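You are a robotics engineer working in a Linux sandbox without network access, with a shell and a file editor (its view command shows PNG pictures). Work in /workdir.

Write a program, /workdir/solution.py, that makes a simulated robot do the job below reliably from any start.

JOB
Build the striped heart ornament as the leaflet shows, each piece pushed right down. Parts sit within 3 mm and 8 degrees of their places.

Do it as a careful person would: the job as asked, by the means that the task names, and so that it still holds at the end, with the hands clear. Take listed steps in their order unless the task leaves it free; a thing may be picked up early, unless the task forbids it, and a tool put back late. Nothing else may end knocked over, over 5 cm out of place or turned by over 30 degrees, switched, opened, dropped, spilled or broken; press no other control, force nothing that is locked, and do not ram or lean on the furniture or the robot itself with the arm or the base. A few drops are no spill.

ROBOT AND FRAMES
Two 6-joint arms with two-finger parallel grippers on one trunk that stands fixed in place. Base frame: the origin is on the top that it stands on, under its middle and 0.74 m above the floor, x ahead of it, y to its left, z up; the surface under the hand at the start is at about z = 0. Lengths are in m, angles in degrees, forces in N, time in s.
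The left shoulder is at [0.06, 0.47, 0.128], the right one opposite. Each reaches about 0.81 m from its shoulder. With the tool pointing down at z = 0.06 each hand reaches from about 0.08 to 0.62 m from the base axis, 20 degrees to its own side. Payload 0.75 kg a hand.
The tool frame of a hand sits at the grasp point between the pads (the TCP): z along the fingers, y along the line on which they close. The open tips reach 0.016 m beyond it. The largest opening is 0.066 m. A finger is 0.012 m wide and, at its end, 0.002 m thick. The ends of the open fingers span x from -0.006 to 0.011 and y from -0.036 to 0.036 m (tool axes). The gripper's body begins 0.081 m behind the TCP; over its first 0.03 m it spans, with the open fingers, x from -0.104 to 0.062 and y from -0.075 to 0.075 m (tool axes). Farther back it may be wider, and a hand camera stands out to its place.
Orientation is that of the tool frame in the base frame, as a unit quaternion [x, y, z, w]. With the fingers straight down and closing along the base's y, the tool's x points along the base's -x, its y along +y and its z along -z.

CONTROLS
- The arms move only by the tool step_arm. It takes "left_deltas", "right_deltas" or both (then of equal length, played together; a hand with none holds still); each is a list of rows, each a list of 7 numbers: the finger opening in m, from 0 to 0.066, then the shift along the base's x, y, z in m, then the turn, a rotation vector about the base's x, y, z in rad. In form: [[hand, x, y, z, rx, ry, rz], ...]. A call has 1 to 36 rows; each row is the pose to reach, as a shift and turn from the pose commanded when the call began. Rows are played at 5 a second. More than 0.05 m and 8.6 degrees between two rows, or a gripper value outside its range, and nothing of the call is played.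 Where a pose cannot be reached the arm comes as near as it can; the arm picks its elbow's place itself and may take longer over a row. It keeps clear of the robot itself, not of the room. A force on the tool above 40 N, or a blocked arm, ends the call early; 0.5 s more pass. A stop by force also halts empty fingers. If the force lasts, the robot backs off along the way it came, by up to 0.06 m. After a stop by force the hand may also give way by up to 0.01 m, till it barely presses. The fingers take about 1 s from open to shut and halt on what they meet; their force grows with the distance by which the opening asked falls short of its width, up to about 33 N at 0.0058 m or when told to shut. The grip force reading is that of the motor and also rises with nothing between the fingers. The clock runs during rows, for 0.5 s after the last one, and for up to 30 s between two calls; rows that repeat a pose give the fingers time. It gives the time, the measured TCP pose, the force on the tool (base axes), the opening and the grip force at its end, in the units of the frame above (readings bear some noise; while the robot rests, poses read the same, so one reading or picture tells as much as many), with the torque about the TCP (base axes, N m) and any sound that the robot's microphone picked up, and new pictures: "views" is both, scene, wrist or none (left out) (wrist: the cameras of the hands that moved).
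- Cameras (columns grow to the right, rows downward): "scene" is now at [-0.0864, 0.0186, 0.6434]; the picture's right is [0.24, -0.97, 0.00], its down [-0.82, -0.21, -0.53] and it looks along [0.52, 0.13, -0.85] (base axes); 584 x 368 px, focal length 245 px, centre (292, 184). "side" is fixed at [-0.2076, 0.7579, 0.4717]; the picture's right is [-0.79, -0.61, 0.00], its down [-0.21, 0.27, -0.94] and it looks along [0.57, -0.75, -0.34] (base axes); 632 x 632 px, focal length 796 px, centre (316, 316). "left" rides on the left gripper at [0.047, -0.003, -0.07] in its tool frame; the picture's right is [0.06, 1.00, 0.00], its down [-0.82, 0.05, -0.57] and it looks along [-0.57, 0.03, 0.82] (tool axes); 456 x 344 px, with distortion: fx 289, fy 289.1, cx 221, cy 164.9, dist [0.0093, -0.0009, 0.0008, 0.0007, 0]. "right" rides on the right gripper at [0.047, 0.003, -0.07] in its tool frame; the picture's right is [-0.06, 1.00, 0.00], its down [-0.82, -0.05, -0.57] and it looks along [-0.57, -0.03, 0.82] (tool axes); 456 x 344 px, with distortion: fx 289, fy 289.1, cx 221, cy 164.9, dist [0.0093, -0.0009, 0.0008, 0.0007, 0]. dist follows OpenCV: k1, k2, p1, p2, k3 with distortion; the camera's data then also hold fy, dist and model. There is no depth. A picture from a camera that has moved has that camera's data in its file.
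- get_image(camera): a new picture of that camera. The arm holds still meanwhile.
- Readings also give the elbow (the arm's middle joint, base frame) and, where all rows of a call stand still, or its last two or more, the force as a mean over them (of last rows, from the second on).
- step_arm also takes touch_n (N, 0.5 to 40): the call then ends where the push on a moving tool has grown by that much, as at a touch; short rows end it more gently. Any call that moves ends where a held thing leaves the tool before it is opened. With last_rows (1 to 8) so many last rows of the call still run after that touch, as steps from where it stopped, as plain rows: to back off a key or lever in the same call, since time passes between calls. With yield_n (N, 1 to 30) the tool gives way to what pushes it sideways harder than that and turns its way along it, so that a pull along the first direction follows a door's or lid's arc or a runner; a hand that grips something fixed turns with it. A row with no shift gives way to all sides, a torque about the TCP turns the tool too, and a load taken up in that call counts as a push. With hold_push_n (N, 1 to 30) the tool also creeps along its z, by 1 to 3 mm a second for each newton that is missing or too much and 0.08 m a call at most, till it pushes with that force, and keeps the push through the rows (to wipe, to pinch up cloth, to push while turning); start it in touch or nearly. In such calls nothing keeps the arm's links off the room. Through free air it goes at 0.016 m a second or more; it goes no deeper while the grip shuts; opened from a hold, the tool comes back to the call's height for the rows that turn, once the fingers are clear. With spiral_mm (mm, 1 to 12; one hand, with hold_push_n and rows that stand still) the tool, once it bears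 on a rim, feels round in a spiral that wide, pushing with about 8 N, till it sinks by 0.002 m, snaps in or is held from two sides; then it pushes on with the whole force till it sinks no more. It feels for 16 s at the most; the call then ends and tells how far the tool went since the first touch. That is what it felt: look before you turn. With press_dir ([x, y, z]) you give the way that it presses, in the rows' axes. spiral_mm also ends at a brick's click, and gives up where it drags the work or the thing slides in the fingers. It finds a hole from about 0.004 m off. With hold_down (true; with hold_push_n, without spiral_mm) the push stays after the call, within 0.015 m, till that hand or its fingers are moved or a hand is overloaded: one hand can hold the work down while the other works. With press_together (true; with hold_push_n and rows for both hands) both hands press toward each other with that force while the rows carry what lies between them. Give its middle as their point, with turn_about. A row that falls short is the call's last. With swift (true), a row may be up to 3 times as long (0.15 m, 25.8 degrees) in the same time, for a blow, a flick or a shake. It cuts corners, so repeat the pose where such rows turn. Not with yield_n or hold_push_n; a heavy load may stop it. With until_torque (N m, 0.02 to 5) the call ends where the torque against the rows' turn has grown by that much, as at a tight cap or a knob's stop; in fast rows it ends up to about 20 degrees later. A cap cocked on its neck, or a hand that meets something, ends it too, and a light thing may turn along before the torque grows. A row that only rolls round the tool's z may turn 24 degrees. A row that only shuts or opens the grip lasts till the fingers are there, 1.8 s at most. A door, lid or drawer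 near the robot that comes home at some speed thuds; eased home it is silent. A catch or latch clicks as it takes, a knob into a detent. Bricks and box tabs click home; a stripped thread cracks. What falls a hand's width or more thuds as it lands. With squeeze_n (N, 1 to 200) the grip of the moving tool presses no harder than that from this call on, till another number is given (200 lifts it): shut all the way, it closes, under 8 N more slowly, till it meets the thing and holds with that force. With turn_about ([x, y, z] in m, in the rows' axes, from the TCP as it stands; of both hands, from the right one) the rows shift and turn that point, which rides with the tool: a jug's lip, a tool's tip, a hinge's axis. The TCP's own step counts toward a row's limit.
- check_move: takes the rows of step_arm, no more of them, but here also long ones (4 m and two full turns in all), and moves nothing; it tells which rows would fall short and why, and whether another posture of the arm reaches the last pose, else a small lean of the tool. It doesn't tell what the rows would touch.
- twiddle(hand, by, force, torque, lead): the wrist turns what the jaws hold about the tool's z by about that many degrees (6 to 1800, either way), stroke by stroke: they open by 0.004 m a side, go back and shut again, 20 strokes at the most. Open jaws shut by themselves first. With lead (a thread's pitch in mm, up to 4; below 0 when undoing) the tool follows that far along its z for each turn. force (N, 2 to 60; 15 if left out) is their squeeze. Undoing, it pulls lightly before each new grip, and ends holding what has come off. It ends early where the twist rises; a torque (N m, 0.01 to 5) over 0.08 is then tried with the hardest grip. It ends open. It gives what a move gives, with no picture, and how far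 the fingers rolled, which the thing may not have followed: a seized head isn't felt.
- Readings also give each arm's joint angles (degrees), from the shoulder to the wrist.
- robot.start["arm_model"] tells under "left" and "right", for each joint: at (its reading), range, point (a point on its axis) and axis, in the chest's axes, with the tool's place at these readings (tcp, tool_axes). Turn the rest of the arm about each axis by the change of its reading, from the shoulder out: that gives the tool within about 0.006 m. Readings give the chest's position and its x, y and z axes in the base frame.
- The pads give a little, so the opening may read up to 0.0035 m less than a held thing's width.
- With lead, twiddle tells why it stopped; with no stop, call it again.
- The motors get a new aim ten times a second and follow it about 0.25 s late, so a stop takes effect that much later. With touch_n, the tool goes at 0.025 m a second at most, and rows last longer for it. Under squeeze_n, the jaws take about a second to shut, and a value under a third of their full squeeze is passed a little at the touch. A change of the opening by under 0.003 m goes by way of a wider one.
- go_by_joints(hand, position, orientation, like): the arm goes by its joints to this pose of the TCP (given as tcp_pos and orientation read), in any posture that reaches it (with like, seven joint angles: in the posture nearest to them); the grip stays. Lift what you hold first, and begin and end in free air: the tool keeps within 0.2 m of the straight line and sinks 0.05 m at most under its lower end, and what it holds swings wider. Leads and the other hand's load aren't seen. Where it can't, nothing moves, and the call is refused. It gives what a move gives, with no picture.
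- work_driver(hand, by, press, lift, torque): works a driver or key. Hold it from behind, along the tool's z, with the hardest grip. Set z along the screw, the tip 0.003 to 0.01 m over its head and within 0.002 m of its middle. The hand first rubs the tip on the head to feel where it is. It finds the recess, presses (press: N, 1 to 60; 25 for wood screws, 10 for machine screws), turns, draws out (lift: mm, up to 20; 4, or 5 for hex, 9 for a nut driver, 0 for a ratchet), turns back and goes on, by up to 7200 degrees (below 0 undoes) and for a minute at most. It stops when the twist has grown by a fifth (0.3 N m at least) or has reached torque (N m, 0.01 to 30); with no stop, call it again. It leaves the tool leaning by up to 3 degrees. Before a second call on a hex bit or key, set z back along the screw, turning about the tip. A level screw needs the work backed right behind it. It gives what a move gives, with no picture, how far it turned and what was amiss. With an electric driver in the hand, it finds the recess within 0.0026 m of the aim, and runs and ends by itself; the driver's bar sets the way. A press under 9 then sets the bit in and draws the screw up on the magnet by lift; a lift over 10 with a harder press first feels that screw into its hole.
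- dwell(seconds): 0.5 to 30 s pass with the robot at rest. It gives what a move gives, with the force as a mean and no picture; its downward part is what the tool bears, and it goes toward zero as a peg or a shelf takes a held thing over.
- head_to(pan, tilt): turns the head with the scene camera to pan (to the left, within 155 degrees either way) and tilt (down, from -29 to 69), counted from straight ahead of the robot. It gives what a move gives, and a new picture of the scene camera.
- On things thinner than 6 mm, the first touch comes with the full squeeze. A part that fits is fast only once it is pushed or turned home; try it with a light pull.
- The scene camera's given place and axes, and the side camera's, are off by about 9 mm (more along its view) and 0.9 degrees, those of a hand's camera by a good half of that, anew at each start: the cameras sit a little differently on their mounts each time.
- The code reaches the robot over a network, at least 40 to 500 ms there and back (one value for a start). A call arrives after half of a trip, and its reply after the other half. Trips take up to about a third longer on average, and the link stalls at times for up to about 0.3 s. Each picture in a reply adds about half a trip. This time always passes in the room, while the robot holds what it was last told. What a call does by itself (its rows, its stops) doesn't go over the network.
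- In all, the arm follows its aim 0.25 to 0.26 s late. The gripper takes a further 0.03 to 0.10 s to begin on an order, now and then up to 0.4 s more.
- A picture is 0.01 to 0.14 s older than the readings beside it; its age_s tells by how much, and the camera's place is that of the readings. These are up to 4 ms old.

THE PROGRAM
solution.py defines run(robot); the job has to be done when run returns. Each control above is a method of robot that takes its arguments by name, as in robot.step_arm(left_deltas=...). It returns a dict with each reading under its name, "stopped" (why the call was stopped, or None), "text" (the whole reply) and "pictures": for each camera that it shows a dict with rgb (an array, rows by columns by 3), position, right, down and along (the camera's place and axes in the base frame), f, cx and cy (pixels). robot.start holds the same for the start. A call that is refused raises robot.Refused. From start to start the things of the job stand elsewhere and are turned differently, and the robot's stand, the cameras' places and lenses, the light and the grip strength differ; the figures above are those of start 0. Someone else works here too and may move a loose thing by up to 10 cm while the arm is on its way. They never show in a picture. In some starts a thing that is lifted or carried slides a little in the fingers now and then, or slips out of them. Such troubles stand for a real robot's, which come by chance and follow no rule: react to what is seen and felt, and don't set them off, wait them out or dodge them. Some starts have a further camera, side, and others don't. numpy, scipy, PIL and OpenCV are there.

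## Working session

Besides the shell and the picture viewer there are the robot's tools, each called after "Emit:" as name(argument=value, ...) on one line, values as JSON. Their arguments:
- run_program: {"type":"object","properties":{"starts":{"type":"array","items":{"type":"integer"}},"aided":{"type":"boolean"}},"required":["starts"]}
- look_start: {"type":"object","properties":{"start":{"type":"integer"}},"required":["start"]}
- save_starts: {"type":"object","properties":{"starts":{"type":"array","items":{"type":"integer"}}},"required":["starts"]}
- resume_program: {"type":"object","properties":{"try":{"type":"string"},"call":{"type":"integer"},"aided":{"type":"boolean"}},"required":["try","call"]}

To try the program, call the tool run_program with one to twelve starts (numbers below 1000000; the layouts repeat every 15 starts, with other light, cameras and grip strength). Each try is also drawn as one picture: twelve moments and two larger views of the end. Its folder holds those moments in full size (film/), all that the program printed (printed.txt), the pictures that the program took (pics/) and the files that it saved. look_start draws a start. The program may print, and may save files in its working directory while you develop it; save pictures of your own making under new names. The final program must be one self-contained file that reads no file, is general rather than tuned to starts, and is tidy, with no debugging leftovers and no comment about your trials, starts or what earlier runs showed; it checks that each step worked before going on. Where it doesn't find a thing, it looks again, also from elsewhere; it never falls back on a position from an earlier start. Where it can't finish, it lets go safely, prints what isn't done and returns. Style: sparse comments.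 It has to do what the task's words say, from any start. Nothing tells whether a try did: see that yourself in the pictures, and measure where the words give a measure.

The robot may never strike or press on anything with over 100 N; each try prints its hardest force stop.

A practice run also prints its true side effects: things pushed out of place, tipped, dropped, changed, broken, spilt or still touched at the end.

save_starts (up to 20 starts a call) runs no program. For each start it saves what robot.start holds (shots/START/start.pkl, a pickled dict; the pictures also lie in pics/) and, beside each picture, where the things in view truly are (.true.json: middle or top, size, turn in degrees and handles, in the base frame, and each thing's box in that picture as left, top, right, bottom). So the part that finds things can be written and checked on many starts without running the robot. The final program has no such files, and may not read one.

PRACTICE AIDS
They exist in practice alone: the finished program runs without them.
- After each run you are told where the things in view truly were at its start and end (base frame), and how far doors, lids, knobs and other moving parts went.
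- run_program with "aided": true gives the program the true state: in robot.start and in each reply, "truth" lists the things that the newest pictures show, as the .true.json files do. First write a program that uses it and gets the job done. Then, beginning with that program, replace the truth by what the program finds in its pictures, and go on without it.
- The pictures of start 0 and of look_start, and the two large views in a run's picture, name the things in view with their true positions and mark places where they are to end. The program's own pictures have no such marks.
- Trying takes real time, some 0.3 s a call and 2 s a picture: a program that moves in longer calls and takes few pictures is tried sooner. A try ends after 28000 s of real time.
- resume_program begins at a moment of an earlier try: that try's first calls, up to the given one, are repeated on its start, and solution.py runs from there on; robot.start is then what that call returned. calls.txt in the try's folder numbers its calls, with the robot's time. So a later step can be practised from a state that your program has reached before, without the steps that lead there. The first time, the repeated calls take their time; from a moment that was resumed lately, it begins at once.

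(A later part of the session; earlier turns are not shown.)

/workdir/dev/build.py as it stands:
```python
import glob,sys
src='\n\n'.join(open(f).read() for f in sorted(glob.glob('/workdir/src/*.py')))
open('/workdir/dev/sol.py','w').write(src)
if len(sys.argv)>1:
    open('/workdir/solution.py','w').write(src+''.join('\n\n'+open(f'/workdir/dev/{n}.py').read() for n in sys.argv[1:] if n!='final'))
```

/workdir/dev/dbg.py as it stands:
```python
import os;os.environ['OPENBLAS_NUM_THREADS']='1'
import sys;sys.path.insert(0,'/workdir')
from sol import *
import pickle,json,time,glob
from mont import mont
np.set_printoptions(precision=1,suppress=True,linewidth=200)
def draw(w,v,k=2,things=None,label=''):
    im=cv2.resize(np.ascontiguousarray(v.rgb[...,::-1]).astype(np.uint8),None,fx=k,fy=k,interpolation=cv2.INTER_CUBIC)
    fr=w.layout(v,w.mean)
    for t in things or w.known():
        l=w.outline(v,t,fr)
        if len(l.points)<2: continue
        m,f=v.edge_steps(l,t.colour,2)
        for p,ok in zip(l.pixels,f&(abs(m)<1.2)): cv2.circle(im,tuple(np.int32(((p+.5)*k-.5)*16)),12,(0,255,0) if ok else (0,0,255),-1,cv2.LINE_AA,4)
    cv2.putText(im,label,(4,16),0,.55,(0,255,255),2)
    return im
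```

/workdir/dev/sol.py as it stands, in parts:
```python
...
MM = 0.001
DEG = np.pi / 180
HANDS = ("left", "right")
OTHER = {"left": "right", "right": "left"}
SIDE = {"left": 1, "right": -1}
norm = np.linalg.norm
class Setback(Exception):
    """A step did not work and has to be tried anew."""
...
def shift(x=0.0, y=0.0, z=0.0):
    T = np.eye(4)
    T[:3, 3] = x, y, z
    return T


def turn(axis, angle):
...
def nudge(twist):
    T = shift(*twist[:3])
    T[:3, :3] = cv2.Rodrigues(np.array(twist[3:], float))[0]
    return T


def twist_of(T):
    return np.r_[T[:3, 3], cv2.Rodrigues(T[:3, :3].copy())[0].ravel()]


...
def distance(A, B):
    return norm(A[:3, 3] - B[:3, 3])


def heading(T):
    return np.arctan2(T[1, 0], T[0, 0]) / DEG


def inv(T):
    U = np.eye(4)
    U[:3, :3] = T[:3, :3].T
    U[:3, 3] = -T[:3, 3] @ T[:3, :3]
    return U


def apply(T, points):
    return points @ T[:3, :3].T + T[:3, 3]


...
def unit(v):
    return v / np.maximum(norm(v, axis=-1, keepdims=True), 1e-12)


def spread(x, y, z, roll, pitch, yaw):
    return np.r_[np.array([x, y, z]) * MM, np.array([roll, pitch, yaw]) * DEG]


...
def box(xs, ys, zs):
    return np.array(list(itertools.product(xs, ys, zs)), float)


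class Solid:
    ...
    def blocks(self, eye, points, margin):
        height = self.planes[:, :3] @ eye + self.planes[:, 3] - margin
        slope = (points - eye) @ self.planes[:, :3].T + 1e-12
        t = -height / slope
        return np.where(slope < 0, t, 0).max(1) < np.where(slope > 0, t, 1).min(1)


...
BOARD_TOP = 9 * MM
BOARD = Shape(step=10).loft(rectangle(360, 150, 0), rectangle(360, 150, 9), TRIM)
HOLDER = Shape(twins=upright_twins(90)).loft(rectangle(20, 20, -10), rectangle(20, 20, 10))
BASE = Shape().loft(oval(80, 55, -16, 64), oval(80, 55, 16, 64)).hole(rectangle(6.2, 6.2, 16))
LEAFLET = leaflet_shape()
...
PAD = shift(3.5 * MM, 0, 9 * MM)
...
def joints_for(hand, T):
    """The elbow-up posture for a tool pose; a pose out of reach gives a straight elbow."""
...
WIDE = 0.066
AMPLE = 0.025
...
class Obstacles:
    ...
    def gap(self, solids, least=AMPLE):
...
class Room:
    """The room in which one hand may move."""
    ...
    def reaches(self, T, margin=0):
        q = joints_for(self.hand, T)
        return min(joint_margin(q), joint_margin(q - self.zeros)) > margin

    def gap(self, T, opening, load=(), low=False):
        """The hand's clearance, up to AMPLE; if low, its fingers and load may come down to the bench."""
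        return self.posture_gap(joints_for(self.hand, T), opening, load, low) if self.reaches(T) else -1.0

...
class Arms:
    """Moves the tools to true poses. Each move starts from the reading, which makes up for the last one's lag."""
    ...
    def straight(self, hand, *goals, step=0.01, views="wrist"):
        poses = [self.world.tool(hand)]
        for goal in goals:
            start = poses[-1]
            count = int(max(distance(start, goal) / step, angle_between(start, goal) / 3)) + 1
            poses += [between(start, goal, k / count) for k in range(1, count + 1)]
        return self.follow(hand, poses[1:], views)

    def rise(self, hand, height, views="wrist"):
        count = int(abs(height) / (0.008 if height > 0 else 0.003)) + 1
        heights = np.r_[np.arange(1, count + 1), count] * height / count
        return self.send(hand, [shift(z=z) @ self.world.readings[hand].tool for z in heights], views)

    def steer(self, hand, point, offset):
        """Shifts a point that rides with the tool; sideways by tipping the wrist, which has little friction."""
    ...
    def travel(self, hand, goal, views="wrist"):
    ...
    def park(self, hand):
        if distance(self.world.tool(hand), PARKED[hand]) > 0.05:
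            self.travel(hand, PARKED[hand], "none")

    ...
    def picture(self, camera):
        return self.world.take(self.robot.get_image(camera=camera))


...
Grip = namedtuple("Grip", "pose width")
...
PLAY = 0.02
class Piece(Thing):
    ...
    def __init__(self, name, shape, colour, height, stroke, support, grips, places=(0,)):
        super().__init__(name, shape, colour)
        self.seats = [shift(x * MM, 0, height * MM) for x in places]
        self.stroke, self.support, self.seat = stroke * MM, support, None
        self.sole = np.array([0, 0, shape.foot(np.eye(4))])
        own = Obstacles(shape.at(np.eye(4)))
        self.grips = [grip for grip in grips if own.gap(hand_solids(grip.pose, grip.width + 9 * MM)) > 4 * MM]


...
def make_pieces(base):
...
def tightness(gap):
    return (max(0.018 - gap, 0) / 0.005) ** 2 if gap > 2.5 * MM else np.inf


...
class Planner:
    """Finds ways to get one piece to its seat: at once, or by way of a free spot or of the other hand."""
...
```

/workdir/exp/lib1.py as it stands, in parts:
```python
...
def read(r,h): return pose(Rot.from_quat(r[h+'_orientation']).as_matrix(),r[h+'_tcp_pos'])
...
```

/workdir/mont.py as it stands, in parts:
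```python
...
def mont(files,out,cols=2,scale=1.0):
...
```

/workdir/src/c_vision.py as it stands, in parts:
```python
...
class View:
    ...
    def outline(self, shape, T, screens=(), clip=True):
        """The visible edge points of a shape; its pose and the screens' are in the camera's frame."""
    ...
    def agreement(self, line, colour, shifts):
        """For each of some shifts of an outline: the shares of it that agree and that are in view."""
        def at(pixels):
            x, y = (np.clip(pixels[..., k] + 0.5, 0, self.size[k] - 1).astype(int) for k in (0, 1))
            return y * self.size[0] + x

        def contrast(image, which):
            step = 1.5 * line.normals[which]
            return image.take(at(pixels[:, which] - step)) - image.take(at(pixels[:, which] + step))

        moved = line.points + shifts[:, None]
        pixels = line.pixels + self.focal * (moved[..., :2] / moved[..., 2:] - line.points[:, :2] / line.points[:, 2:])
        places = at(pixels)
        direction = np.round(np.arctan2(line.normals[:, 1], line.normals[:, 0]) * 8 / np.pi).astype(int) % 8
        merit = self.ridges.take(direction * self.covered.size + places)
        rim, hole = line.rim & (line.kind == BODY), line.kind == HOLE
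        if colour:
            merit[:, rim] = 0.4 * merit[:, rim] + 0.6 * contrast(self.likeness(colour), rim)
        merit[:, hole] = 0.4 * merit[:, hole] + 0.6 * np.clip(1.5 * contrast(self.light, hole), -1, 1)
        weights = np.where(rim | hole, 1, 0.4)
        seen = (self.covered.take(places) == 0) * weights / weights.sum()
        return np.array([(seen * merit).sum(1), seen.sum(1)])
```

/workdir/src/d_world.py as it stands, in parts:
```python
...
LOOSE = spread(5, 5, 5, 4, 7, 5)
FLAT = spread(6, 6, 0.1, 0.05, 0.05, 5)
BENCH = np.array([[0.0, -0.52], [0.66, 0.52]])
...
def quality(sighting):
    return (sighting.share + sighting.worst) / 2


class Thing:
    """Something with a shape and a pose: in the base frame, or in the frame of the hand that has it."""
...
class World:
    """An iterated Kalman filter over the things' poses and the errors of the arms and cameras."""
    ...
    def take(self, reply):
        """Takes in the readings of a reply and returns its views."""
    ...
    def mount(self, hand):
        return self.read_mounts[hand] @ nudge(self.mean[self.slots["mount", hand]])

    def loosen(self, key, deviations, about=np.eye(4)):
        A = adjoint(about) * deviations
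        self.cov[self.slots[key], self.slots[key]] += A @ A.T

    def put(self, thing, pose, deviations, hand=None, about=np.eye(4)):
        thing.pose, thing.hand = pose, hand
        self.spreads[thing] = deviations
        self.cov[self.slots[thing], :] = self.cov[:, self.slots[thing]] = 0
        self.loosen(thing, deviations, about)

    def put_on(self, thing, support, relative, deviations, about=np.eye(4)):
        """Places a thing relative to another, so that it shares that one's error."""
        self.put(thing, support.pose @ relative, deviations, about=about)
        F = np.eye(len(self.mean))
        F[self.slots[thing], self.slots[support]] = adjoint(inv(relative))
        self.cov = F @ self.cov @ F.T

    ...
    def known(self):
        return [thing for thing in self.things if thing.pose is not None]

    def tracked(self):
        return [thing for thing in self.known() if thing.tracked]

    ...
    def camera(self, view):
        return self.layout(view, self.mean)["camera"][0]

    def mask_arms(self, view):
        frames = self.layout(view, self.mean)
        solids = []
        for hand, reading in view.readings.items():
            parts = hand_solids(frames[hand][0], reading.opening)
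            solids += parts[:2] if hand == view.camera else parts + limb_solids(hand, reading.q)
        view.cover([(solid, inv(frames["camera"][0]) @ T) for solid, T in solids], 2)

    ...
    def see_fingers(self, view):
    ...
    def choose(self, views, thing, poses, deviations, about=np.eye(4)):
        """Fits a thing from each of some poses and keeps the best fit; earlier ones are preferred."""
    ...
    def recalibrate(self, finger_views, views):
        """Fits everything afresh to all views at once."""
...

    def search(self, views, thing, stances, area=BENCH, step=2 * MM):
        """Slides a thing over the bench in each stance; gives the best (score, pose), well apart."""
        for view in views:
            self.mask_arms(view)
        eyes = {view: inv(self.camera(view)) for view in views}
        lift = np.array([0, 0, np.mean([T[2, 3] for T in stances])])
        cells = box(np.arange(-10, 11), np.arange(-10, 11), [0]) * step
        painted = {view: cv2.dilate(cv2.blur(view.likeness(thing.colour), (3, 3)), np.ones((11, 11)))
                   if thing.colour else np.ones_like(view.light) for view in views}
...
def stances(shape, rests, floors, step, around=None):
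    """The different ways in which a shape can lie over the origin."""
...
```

```bash
cd /workdir && python3 - <<'E'
p='src/g_pieces.py';s=open(p).read()
s=s.replace("return (max(0.018 - gap, 0) / 0.005) ** 2 if gap","return (max(0.018 - gap, 0) / 0.005) ** 2 + (max(0.008 - gap, 0) / MM) ** 2 if gap")
open(p,'w').write(s)
E
cat > src/h_scout.py <<'E'
# ---------------------------------------------------------------- looking

TOUR = [(0.32, 0.03), (0.3, 0.1), (0.44, 0.1), (0.44, 0.28), (0.22, 0.28), (0.16, 0.08), (0.3, 0.18), (0.32, 0.0)]
FLOORS = (0, BOARD_TOP)
SURE = 0.7


class Scout:
    """Finds the things and keeps track of them."""

    def __init__(self, robot):
        self.base = Thing("base", BASE, "stone")
        self.board = Thing("board", BOARD, tracked=False)
        self.leaflet = Thing("leaflet", LEAFLET, "white", tracked=False)
        self.holder = Thing("dowel holder", HOLDER, tracked=False)
        self.pieces = make_pieces(self.base)
        self.dowel = self.pieces[0]
        self.world = World([self.base, self.board, self.leaflet, self.holder] + self.pieces, robot.start)
        self.robot, self.arms = robot, Arms(robot, self.world)
        self.finger_views = [view for view in self.world.take(robot.start) if view.camera in HANDS]

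    def overview(self):
        for hand in HANDS:
            self.arms.park(hand)
        return self.arms.picture("scene")

    def viewpoints(self, hand, point, *reaches):
        room, held = Room(self.world, hand), self.arms.held(hand)
        load = held.shape.at(held.pose) if held else ()
        return [T for reach in reaches for T in viewpoints(self.world.mount(hand), point, reach)
                if room.reaches(T, 7) and room.gap(T, WIDE, load) >= AMPLE]

    def tour(self):
        """Pictures from all over the bench, in postures as unlike as can be."""
        views = []
        for hand in HANDS:
            used = [self.world.readings[hand].q]

            def novelty(T):
                q = joints_for(hand, T)
                return norm((q - used) * [1, 1, 1, 0.7, 1, 0.4], axis=1).min() - 0.1 * abs(q[5] - used[-1][5])

            for x, y in TOUR:
                options = self.viewpoints(hand, np.array([x, y * SIDE[hand], 0.02]), 0.34, 0.39)
                if options:
                    views += self.arms.travel(hand, max(options, key=novelty))
                    used.append(self.world.readings[hand].q)
            self.arms.park(hand)
        return views

    def close_views(self, point, reach):
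        """Two slanting pictures of a point from different sides."""
        screens = [part for thing in self.world.tracked() for part in thing.shape.at(self.world.pose(thing))]
        for hand in sorted(HANDS, key=lambda hand: -point[1] * SIDE[hand]):
            options = []
            for T in self.viewpoints(hand, point, reach, reach + 0.06):
                eye = (T @ self.world.mount(hand))[:3, 3]
                near = point + 0.06 * unit(eye - point)
                if not any(solid.blocks(apply(inv(U), eye), apply(inv(U), near[None]), 0.01)[0] for solid, U in screens):
                    options.append((T, unit(eye - point), 3 * norm(eye - point) + 4 * abs(unit(eye - point)[2] - 0.82)))
            if options and not self.arms.held(hand):
                self.arms.park(OTHER[hand])
                views, last = [], np.zeros(3)
                for _ in range(2):
                    here = self.world.readings[hand].q
                    T, last, _ = min(options, key=lambda option: option[2] + 3 * option[1] @ last
                                     + norm(joints_for(hand, option[0]) - here) / 400)
                    views += self.arms.travel(hand, T)
                self.world.see(views)
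                return views
        return []

    def candidates(self, views, thing, poses, area=BENCH, step=2.5 * MM):
        alike = [other for other in self.world.known() if other is not thing and other.colour == thing.colour]
        return [pose for score, pose in self.world.search(views, thing, poses, area, step)
                if score > 0.17 and all(distance(pose, self.world.pose(other)) > 0.02 for other in alike)]

    def identify(self, piece, views, near):
        """Works out how a piece lies near a pose; tells how well the views bear that out."""
        area = near[:2, 3] + np.array([[-0.02], [0.02]])
        found = [pair for rest in piece.shape.rests
                 for pair in self.world.search(views, piece, stances(piece.shape, [rest], self.floors(near), 5), area)[:1]]
        poses = [near] + [pose for _, pose in sorted(found, key=lambda pair: -pair[0])]
        return quality(self.world.choose(views, piece, poses, LOOSE))

    def floors(self, near):
        return FLOORS + (0.041,) * bool(distance(near, self.base.pose) < 0.09)

    def find(self, piece):
        """Looks for a piece from the head, and then with the hands from all over the bench."""
        piece.pose = None
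        self.world.surveyed = self.dowel.pose is not None
        poses = stances(piece.shape, piece.shape.rests, [BOARD_TOP / 2], 0.5 / piece.shape.radius)
        for look in (self.overview, self.tour):
            for near in self.candidates(look(), piece, poses)[:3]:
                views = self.close_views(near[:3, 3], 0.23 if self.world.surveyed else 0.3)
                if views and self.identify(piece, views, near) > SURE - 0.1:
                    self.world.surveyed = self.dowel.pose is not None
                    return
                piece.pose = None

    def survey(self):
        world = self.world
        for hand in HANDS:
            self.arms.park(hand)
        scene = world.take(self.robot.head_to(pan=0, tilt=57))
        for thing in [self.leaflet, self.base] + [piece for piece in self.pieces if piece.colour]:
            poses = stances(thing.shape, thing.shape.rests[:1], [BOARD_TOP], 7.5)
            if thing is self.leaflet:
                poses = stances(LEAFLET, LEAFLET.rests, [0], 4, around=0)
            for pose in self.candidates(scene, thing, poses)[:1]:
                world.put(thing, pose, FLAT if thing is self.base else LOOSE)
        if self.base.pose is None:
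            raise Setback("the base is not to be seen")
        world.see(scene, trust=0.03)
        for view in self.finger_views:
            world.see_fingers(view)
        views = self.tour()
        for view in views:
            world.see([view], trust=0.03)
        sightings = world.recalibrate(self.finger_views, views + scene)
        around = self.base.pose[:2, 3] + np.array([[-0.14], [0.14]])
        poses = stances(BOARD, BOARD.rests, [0], 0.5, around=heading(self.base.pose))
        world.put(self.board, world.search(views + scene, self.board, poses, around)[0][1], FLAT)
        for piece in self.pieces:
            if piece.pose is None:
                poses = stances(piece.shape, piece.shape.rests[:1], FLOORS[piece is self.dowel:], 30 - 22 * bool(piece.colour))
                nearby = self.candidates(views, piece, poses, step=2 * MM)[:3]
            else:
                nearby = [piece.pose] * bool(quality(sightings[piece]) < SURE + 0.1)
            if nearby and not any(self.identify(piece, views, near) > SURE - 0.1 for near in nearby):
                piece.pose = None
            if piece is self.dowel and piece.pose is not None:
                world.put(self.holder, shift(*piece.pose[:2, 3], BOARD_TOP + 0.01) @ turn("z", heading(piece.pose)), FLAT)
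        world.recalibrate(self.finger_views, views + scene)
        world.surveyed = self.dowel.pose is not None

    def review(self):
        """Checks from the head that the pieces are where they were, and looks for those that aren't."""
        scene = self.overview()[0]
        self.world.mask_arms(scene)
        lying = [piece for piece in self.pieces if piece.pose is not None and not piece.hand and piece.seat is None]
        for piece, sighting in self.world.sightings({scene: self.world.mean}, lying).items():
            if sighting.count > 40 and sighting.share < 0.3:
                piece.pose = None
        for piece in self.pieces:
            if piece.pose is None:
                self.find(piece)
E
cat > src/i_job.py <<'E'
# ---------------------------------------------------------------- building

GRIPPED = spread(2, 0.4, 2, 0.6, 3, 0.6)
CREEP = spread(0.3, 0.05, 0.3, 0.1, 0.4, 0.1)
LEAN = spread(0.15, 0.15, 0.1, 0.8, 0.8, 1.2)
SEATED = spread(1.5, 1.5, 0.2, 0.4, 0.4, 2)


class Builder(Scout):
    def planner(self, piece):
        return Planner(self.world, piece, self.base, self.board)

    def sight(self, piece, views):
        """Follows a piece that is about to be gripped."""
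        sighting = self.world.see(views)[piece]
        if sighting.count > 20 and quality(sighting) < 0.55:
            if quality(self.world.choose(views, piece, [piece.pose], LOOSE)) < 0.55 and not piece.hand:
                piece.pose = None
                raise Setback(f"the {piece.name} is not where it was")

    def grasp(self, piece, hand, twin, grip, opening, way):
        """Comes in by the shifts of the way, from the last to the first, and shuts the fingers on the piece."""
        arms, world, giver = self.arms, self.world, piece.hand
        near, far = way

        def target(step):
            return shift(*step) @ world.pose(piece) @ twin @ grip.pose

        arms.opening[hand] = opening
        world.loosen(piece, 0.2 * LOOSE)
        self.sight(piece, arms.travel(hand, target(far)))
        for step in ((near + far) / 2, near, near / 3):
            self.sight(piece, arms.straight(hand, target(step)))
        for _ in range(3):
            arms.straight(hand, target(0 * near), step=0.004)
            if distance(world.tool(hand), target(0 * near)) < 2 * MM:
                break
        grasp = inv(world.pose(piece) @ twin) @ world.tool(hand)
        views = arms.grip(hand, 0, "wrist")
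        if not -6 * MM < world.readings[hand].opening - grip.width < 3 * MM:
            arms.grip(hand, opening)
            arms.straight(hand, *[shift(*step) @ world.tool(hand) for step in way], views="none")
            piece.pose = piece.pose if giver else None
            raise Setback(f"the fingers missed the {piece.name}")
        # the fingers centre and square the piece
        slide = twist_of(inv(grasp @ PAD) @ grip.pose @ PAD) * [1, 0, 1, 0, 1, 0]
        held = PAD @ nudge(slide) @ inv(grip.pose @ PAD)
        world.put(piece, held, GRIPPED, hand, inv(held) @ PAD)
        piece.width = grip.width
        return views

    def feel(self, piece, views, shaken=False):
        """Follows the piece in the hand, which may have slid."""
        world, pad = self.world, inv(piece.pose) @ PAD
        world.loosen(piece, 0.5 * GRIPPED if shaken else CREEP, pad)
        sighting = world.see(views)[piece]
        if quality(sighting) < SURE:
            world.choose(views, piece, [piece.pose] + world.slides(views, piece), GRIPPED, pad)

    def pick(self, piece):
        over_seat = min(norm((piece.pose - self.base.pose @ seat)[:2, 3]) for seat in piece.seats) < 0.01
        plan = self.planner(piece).pick(0.028 + over_seat * piece.stroke)
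        if plan is None:
            piece.pose = None
            raise Setback(f"the {piece.name} cannot be gripped where it lies")
        self.arms.park(OTHER[plan.hand])
        self.grasp(piece, *plan)
        tool = self.world.tool(plan.hand)
        self.arms.rise(plan.hand, plan.way[0][2] + 0.01, "none")
        self.feel(piece, self.arms.straight(plan.hand, shift(*plan.way[1]) @ tool), shaken=True)

    def let_go(self, piece, opening):
        hand, pose = piece.hand, self.world.pose(piece)
        self.world.put(piece, pose, 0.4 * LOOSE)
        self.arms.grip(hand, opening)

    def set_down(self, piece, pose, opening, way):
        hand, (near, far) = piece.hand, way
        self.feel(piece, self.arms.travel(hand, shift(*far) @ pose @ inv(piece.pose)), shaken=True)
        for step in (near, near / 3):
            self.feel(piece, self.arms.straight(hand, shift(*step) @ pose @ inv(piece.pose)))
        self.press(piece, pose[2, 3] - 0.012)
        self.let_go(piece, opening)
        self.sight(piece, self.arms.straight(hand, *[shift(*step) @ self.world.tool(hand) for step in way]))

    def hand_over(self, piece, meeting):
        giver, taker, width = piece.hand, OTHER[piece.hand], piece.width
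        self.feel(piece, self.arms.travel(giver, meeting.place @ inv(piece.pose)), shaken=True)
        self.feel(piece, self.arms.straight(giver, meeting.place @ inv(piece.pose)))
        back = -(meeting.place @ meeting.twin @ meeting.grip.pose)[:3, 2]
        self.grasp(piece, taker, meeting.twin, meeting.grip, meeting.grip.width + PLAY, (0.035 * back, 0.09 * back))
        self.arms.grip(giver, width + 0.012)
        self.arms.straight(giver, self.world.tool(giver) @ shift(z=-0.07), views="none")
        self.arms.park(giver)
        self.feel(piece, self.arms.picture(taker), shaken=True)

    def height(self, piece):
        return self.world.pose(piece)[2, 3]

    def press(self, piece, lowest):
        """Pushes the held piece down till it sinks no more, and eases off again."""
        lag = 0
        while lag < 5 * MM and self.height(piece) > lowest:
            before = self.height(piece)
            self.arms.rise(piece.hand, -3 * MM)
            sunk = before - self.height(piece)
            lag = lag + 3 * MM - sunk if sunk < 2 * MM else 0
        self.feel(piece, self.arms.rise(piece.hand, lag), shaken=True)

    def mouth(self, piece, seat):
        """The piece's pose as it meets its support."""
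        support = piece.support
        relative = seat if support is self.base else inv(support.seat) @ seat
        return support.pose @ shift(z=piece.stroke) @ relative

    def enter(self, piece, seat, aim):
        """Steers the piece down onto its support and a little way on; tells whether it went on."""
        hand = piece.hand

        def miss():
            return apply(self.mouth(piece, seat), piece.sole + aim) - apply(self.world.pose(piece), piece.sole)

        for height in (0.022, 0.014):
            self.feel(piece, self.arms.straight(hand, shift(z=height) @ self.mouth(piece, seat) @ inv(piece.pose)))
        for height in (0.009, 0.006, 0.0045, 0.0035, 0.003, 0.003, 0.003):
            sole = apply(self.world.pose(piece), piece.sole)
            self.feel(piece, self.arms.steer(hand, sole, np.r_[miss()[:2], min(miss()[2] + height, 0)]))
            if height < 0.005 and norm(miss()[:2]) < 0.6 * MM:
                break
        for _ in range(5):
            before = miss()[2]
            self.feel(piece, self.arms.rise(hand, -4 * MM + min(before, 0)))
            if miss()[2] > 5 * MM or miss()[2] - before < 1.5 * MM:
                break
        return miss()[2] > 5 * MM

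    def slide_home(self, piece, seat):
        hand, home = piece.hand, self.base.pose @ seat
        while self.height(piece) - home[2, 3] > 7 * MM:
            before = self.height(piece) - home[2, 3]
            left = max(before - 0.02, 4 * MM)
            self.arms.straight(hand, shift(z=left) @ home @ inv(piece.pose), step=0.004)
            if self.height(piece) - home[2, 3] > (before + left) / 2 + MM:
                break
        self.press(piece, home[2, 3] - 4 * MM)
        return self.height(piece) - home[2, 3] < 2.5 * MM

    def unsettle(self):
        """Allows for what a touch may have done to the parts that are in."""
        for piece in self.pieces:
            if piece.seat is not None:
                self.world.loosen(piece, LEAN if piece is self.dowel else SEATED, shift(*piece.sole))

    def insert(self, piece, goal):
        arms, world, hand = self.arms, self.world, piece.hand
        held = piece.pose @ inv(goal.twin)
        world.put(piece, held, GRIPPED, hand, inv(held) @ PAD)
        above = shift(z=0.035) @ self.mouth(piece, goal.seat) @ inv(piece.pose)
        back = -unit(above[:3, 2] * [1, 1, 0])
        aside = above[:3, 1] * -np.sign(above[0, 1])
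        self.feel(piece, arms.travel(hand, shift(*0.035 * (back + aside)) @ above) + arms.picture("scene"))
        for aim in ((0, 0), (0, 0), (1.3, 0), (-1.3, 0), (0, 1.3), (0, -1.3)):
            above = shift(z=0.035) @ self.mouth(piece, goal.seat) @ inv(piece.pose)
            self.feel(piece, arms.straight(hand, above) + arms.picture("scene"), shaken=True)
            entered = self.enter(piece, goal.seat, np.r_[aim, 0] * MM)
            self.unsettle()
            if entered and self.slide_home(piece, goal.seat):
                break
            self.feel(piece, arms.rise(hand, above[2, 3] - world.tool(hand)[2, 3]), shaken=True)
        else:
            raise Setback(f"the {piece.name} does not go on")
        self.let_go(piece, piece.width + PLAY)
        world.put_on(piece, self.base, goal.seat, LEAN if piece is self.dowel else SEATED, shift(*piece.sole))
        piece.seat = goal.seat
        self.unsettle()
        arms.rise(hand, piece.stroke + 0.03, "none")
        views = arms.travel(hand, shift(*0.02 * back) @ shift(z=0.04 + piece.sole[2] * -0.7) @ above)
        if quality(world.see(views + arms.picture("scene"))[piece]) < 0.45:
            piece.pose = piece.seat = None
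            raise Setback(f"the {piece.name} is not on its seat")

    def advance(self, piece):
        """Takes a piece one step nearer to its seat."""
        if piece.pose is None:
            raise Setback(f"the {piece.name} is not to be seen")
        if not piece.hand:
            return self.pick(piece)
        self.arms.park(OTHER[piece.hand])
        planner, grip = self.planner(piece), Grip(inv(piece.pose), piece.width)
        goal = planner.goal(piece.hand, grip, margin=0)
        if goal.cost < 16:
            return self.insert(piece, goal)
        spot = planner.spot(piece.hand, grip)
        if spot:
            return self.set_down(piece, *spot)
        meeting = planner.meeting(piece.hand, grip)[1]
        if not meeting:
            raise Setback(f"the {piece.name} cannot be turned upright")
        self.hand_over(piece, meeting)

    def build(self):
        self.survey()
        setbacks = 0
        while setbacks < 4:
            waiting = [piece for piece in self.pieces if piece.seat is None]
            if not waiting:
                break
            try:
                if not waiting[0].hand:
                    self.review()
                self.advance(waiting[0])
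            except Setback as reason:
                setbacks += 1
                print(reason)
        self.overview()


def run(robot):
    Builder(robot).build()
E
cat > dev/log.py <<'E'
import os, pickle, time, traceback, functools
np.set_printoptions(precision=1,suppress=True,linewidth=250)
class Rec:
    def __init__(s,robot): s.robot=robot;s.start=robot.start;s.Refused=robot.Refused;s.n=0;s.f=open('log.pkl','wb') if not hasattr(robot,'replay') else None;s.note('start',{},robot.start)
    def note(s,n,kw,r):
        s.last=r
        if s.f: pickle.dump((n,kw,r),s.f);s.f.flush()
        for t in r.get('truth') or []:
            if 'oval' in t['name']: s.base=t
        x=[l[:150] for l in r.get('text','').split('\n') if not l.startswith(('left_','right_','chest','head','clock')) and 'joints allow' not in l and n=='step_arm']
        if x: LOG('   !',x)
    def __getattr__(s,n):
        def f(**kw):
            r=getattr(s.robot,n)(**kw);s.n+=1;s.note(n,kw,r);return r
        return f
DEV={}
def LOG(*a): print(DEV['r'].n if 'r' in DEV else 0,*a,file=DEV['f'],flush=True)
def short(t): return {'first red lobe':'r1','second red lobe':'r2'}.get(t.name,t.name[:2])
def truth_of(t):
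    b=DEV['b'];r=DEV['r'];B=b.base.pose
    if t.pose is None or B is None: return ''
    G=shift(0,0,.025)@turn('z',90*np.sign(B[1,0]))@inv(B);T=G@b.world.pose(t);p=T[:3,3]
    o=f"{short(t)}{p*1e3} lean{T[:2,2]/DEG} yaw{heading(T)%180-90:.1f}"
    k={'spool':'wooden'}.get(t.name,t.colour+' heart' if t.colour else t.name)
    c=[x for x in r.last.get('truth') or [] if k in x['name']]
    if c and 'base' in r.__dict__:
        o0=np.r_[r.base['centre'][:2],0];x=min(c,key=lambda x:norm(x['centre']-o0-p));q=x['centre']-o0-[0,0,.006*(t.colour=='pink')]
        o+=f" T{np.round(q*1e3).astype(int)} t{x['tilt']} y{x['yaw']%180-90:.0f}"
    return o
def brief(x):
    if isinstance(x,Thing): return short(x)
    if isinstance(x,(str,bool,np.bool_,Sighting)) or x is None: return str(x) if not isinstance(x,Sighting) else f'{x.count:.0f}:{100*x.share:.0f}/{100*x.worst:.0f}'
    if isinstance(x,(float,int)): return f'{x:.3f}'
    if isinstance(x,Grip): return f"{np.degrees(np.arcsin(-x.pose[0,2])):.0f}/{(x.pose@PAD)[:3,3]*1e3}"
    return ''
def trace(cls,name,after=False):
    g=getattr(cls,name)
    @functools.wraps(g)
    def f(s,*a,**k):
        if not after: LOG('==',name,*filter(None,map(brief,a)),f't={time.time()-DEV["t"]:.0f}')
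        r=g(s,*a,**k)
        if after or isinstance(r,(bool,np.bool_)): LOG('  ',name,*filter(None,map(brief,a)),'->',brief(r),*[truth_of(t) for t in a if isinstance(t,Piece)])
        return r
    setattr(cls,name,f)
for n in ('find','tour','review'): trace(Scout,n)
for n in ('grasp','insert','enter','slide_home','set_down','hand_over','let_go','straighten','inspect','recover'):
    if hasattr(Builder,n): trace(Builder,n)
trace(Scout,'identify',True);trace(World,'choose',True);trace(Builder,'press',True)
def _wrap():
    see,recal,send,init=World.see,World.recalibrate,Arms.send,Scout.__init__
    def see2(s,views,things=None,**k):
        r=see(s,views,things,**k)
        if not k:
            cur=[t for t in s.known() if t.hand] or [p for p in DEV['b'].pieces if p.seat is not None][-1:]+[p for p in DEV['b'].pieces if p.seat is None][:1]
            LOG('  see',''.join(v.camera[0] for v in views),' '.join(short(t)+brief(x) for t,x in r.items() if x.count>10 and (t in cur or x.share<.7)),'|',*[truth_of(t) for t in cur])
        if 'hook' in DEV: DEV['hook'](s,views,r,k)
        return r
    def recal2(s,*a):
        r=recal(s,*a);LOG('recal',' '.join(short(t)+brief(x) for t,x in r.items()));return r
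    def send2(s,hand,*a,**k):
        try: return send(s,hand,*a,**k)
        finally:
            t=s.held(hand)
            if t: LOG('    mv',truth_of(t),'F',np.array(DEV['r'].last[hand+'_force']).round(),'w',DEV['r'].last[hand+'_width'])
    def init2(s,robot): DEV['b']=s;init(s,robot)
    World.see,World.recalibrate,Arms.send,Scout.__init__=see2,recal2,send2,init2
    Setback.__init__=lambda s,m:(LOG('SETBACK',m),Exception.__init__(s,m))[1]
_wrap();_run=run
def run(robot):
    DEV.update(f=open('log.txt','w'),t=time.time());DEV['r']=Rec(robot)
    try: _run(DEV['r'])
    except Exception: LOG('CRASH',traceback.format_exc());print('CRASH')
    LOG('END',f't={time.time()-DEV["t"]:.0f}',*['\n   '+truth_of(p) for p in DEV['b'].pieces])
E
python3 - <<'E'
p='/workdir/src/d_world.py';s=open(p).read()
s=s.replace('''    def search(self, views''','''    def slides(self, views, thing):
        """The likeliest poses of a held thing that may have slid or swung between the pads."""
        tools = {view: inv(self.camera(view)) @ self.tool(thing.hand) for view in views}
        shifts = box(np.arange(-24, 25), [0], np.arange(-24, 25)) * 0.7 * MM
        found = []
        for swing in np.arange(-24, 25, 3):
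            pose = PAD @ turn("y", swing) @ inv(PAD) @ thing.pose
            agreeing, seen = sum(view.agreement(view.outline(thing.shape, T @ pose), thing.colour, shifts @ T[:3, :3].T)
                                 for view, T in tools.items())
            scores = agreeing / (seen + 0.1)
            found.append((scores.max(), shift(*shifts[scores.argmax()]) @ pose))
        return [pose for _, pose in sorted(found, key=lambda pair: -pair[0])[:3]]

    def search(self, views''')
open(p,'w').write(s)
p='/workdir/src/c_vision.py';s=open(p).read()
s=s.replace("* weights / weights.sum()","* weights / max(weights.sum(), 1)")
open(p,'w').write(s)
p='/workdir/src/g_pieces.py';s=open(p).read()
s=s.replace("        self.stroke, self.support, self.seat = stroke * MM, support, None\n","        self.stroke, self.support = stroke * MM, support\n        self.seat = self.width = None\n")
open(p,'w').write(s)
E
cat > dev/replay.py <<'E'
"""python3 replay.py RUN [n1 n2 ...]: replays a run's replies through the present code; draws the fits after those calls -> v/m.png; log in dev/log.txt"""
from dbg import *
import sol
exec(open('/workdir/dev/log.py').read(),sol.__dict__)
def load(run):
    f=open(glob.glob(f'/workdir/runs/*{run}/log.pkl')[0],'rb');L=[]
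    try:
        while True: L.append(pickle.load(f))
    except (EOFError,pickle.UnpicklingError): return L
class Done(BaseException): pass
class Replay:
    replay=True
    class Refused(Exception): pass
    def __init__(s,L,stop): s.L=L;s.start=L[0][2];s.n=0;s.stop=stop
    def __getattr__(s,n):
        def f(**kw):
            s.n+=1
            if s.n>=len(s.L) or s.n>s.stop or s.L[s.n][0]!=n or set(s.L[s.n][1])!=set(kw) or kw.get('views')!=s.L[s.n][1].get('views'): raise Done(s.n)
            return s.L[s.n][2]
        return f
def cached(run):
    path=f'/tmp/search_{run}.pkl';C=pickle.load(open(path,'rb')) if os.path.exists(path) and not os.environ.get('FRESH') else {};g=World.search
    def f(s,views,thing,st,area=BENCH,step=.002):
        key=(sol.DEV['r'].n,thing.name,len(st),st[0].round(2).tobytes(),(area*50).round().tobytes())
        if key not in C: C[key]=g(s,views,thing,st,area,step);pickle.dump(C,open(path,'wb'))
        else: [s.mask_arms(v) for v in views]
        return C[key]
    World.search=f
def play(run,stop,hook):
    cached(run);sol.DEV['hook']=hook
    try: sol.run(Replay(load(run),stop))
    except Done as e: print('replay ended at',e)
if __name__=='__main__':
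    N=list(map(int,sys.argv[2:]));ims=[];k=float(os.environ.get('K',1.3))
    def hook(w,views,r,opt):
        n=sol.DEV['r'].n
        if n in N and (not opt or os.environ.get('ALL')):
            for v in views[:2]:
                if v.camera!='scene': ims.append(draw(w,v,k,label=str(n)))
                else: ims.append(draw(w,v,2*k)[int(2*k*60):int(2*k*232),int(2*k*170):int(2*k*398)])
    play(sys.argv[1],max(N,default=1e9),hook)
    if ims: mont(ims,'/workdir/v/m.png',int(4.1/k))
E
python3 dev/build.py log; cd dev; cat > smoke.py <<'E'
from replay import *
class Fake:
    replay=True
    class Refused(Exception): pass
    def __init__(s): s.L=[x for x in pickle.load(open('../runs/010_start10/log.pkl','rb')) if x[0]!='err'];s.start=s.L[0][2]
    def head_to(s,**k): return [x for x in s.L if x[0]=='head_to'][0][2]
    def get_image(s,**k): return s.head_to()
    def step_arm(s,**k): raise Done()
F=Fake();Arms.park=lambda s,h:None;cached('smoke')
Scout.tour=lambda s:[v for x in F.L if x[0]=='step_arm' for v in s.world.take(x[2])]
try: sol.run(F)
except Done: pass
E
python3 smoke.py; cat log.txt
```

```text
1 recal ba5508:96/94 pu850:96/95 bl1380:94/92 wh1940:65/23 te1208:97/95 pi982:69/62 r11075:92/87 r22253:95/92
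1    choose do -> 1139:81/64 do[-55.5 145.7  95.5] lean[-0.1 -0.3] yaw-87.9 T[-55 145  90] t0 y0
1    identify do -> 0.721 do[-55.5 145.7  95.5] lean[-0.1 -0.3] yaw-87.9 T[-55 145  90] t0 y0
1    choose sp -> 525:90/86 sp[  51.2 -144.2   24.6] lean[0.4 0. ] yaw90.0 T[  50 -143   26] t0 y-30
1    identify sp -> 0.883 sp[  51.2 -144.2   24.6] lean[0.4 0. ] yaw90.0 T[  50 -143   26] t0 y-30
1    choose wh -> 1634:89/82 wh[-143.1  -60.7   10.9] lean[-57.2   3.3] yaw-3.3 T[-143  -60   11] t90 y-3
1    identify wh -> 0.854 wh[-143.1  -60.7   10.9] lean[-57.2   3.3] yaw-3.3 T[-143  -60   11] t90 y-3
1    choose pi -> 860:90/85 pi[  22.2 -220.6   20.4] lean[-0.8 -1.9] yaw68.4 T[  22 -220   21] t0 y69
1    identify pi -> 0.871 pi[  22.2 -220.6   20.4] lean[-0.8 -1.9] yaw68.4 T[  22 -220   21] t0 y69
1 recal ba5463:97/95 do1077:91/90 sp585:90/87 pu846:96/95 bl1358:94/93 wh1774:90/80 te1192:98/96 pi962:65/51 r11022:95/92 r22255:94/92
1 == review t=77
2 == grasp do right 50/[-2.  0.  0.] 0.032 t=77
```

```bash
cd /workdir && ls && wc -l src/* dev/*.py
```

```text
dev
exp
mont.py
pics
runs
shots
solution.py
src
start0
v
   275 src/a_geometry.py
   102 src/b_kinematics.py
   207 src/c_vision.py
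   321 src/d_world.py
    99 src/e_room.py
    81 src/f_arms.py
   179 src/g_pieces.py
   148 src/h_scout.py
   219 src/i_job.py
     5 dev/build.py
    16 dev/dbg.py
    23 dev/fric.py
    21 dev/layouts.py
    73 dev/log.py
    42 dev/replay.py
    12 dev/smoke.py
  1647 dev/sol.py
    32 dev/survey0.py
    18 dev/t1.py
     9 dev/t2.py
    27 dev/tbias.py
    25 dev/tcal.py
    18 dev/tdet.py
    41 dev/tplan.py
  3640 total
```

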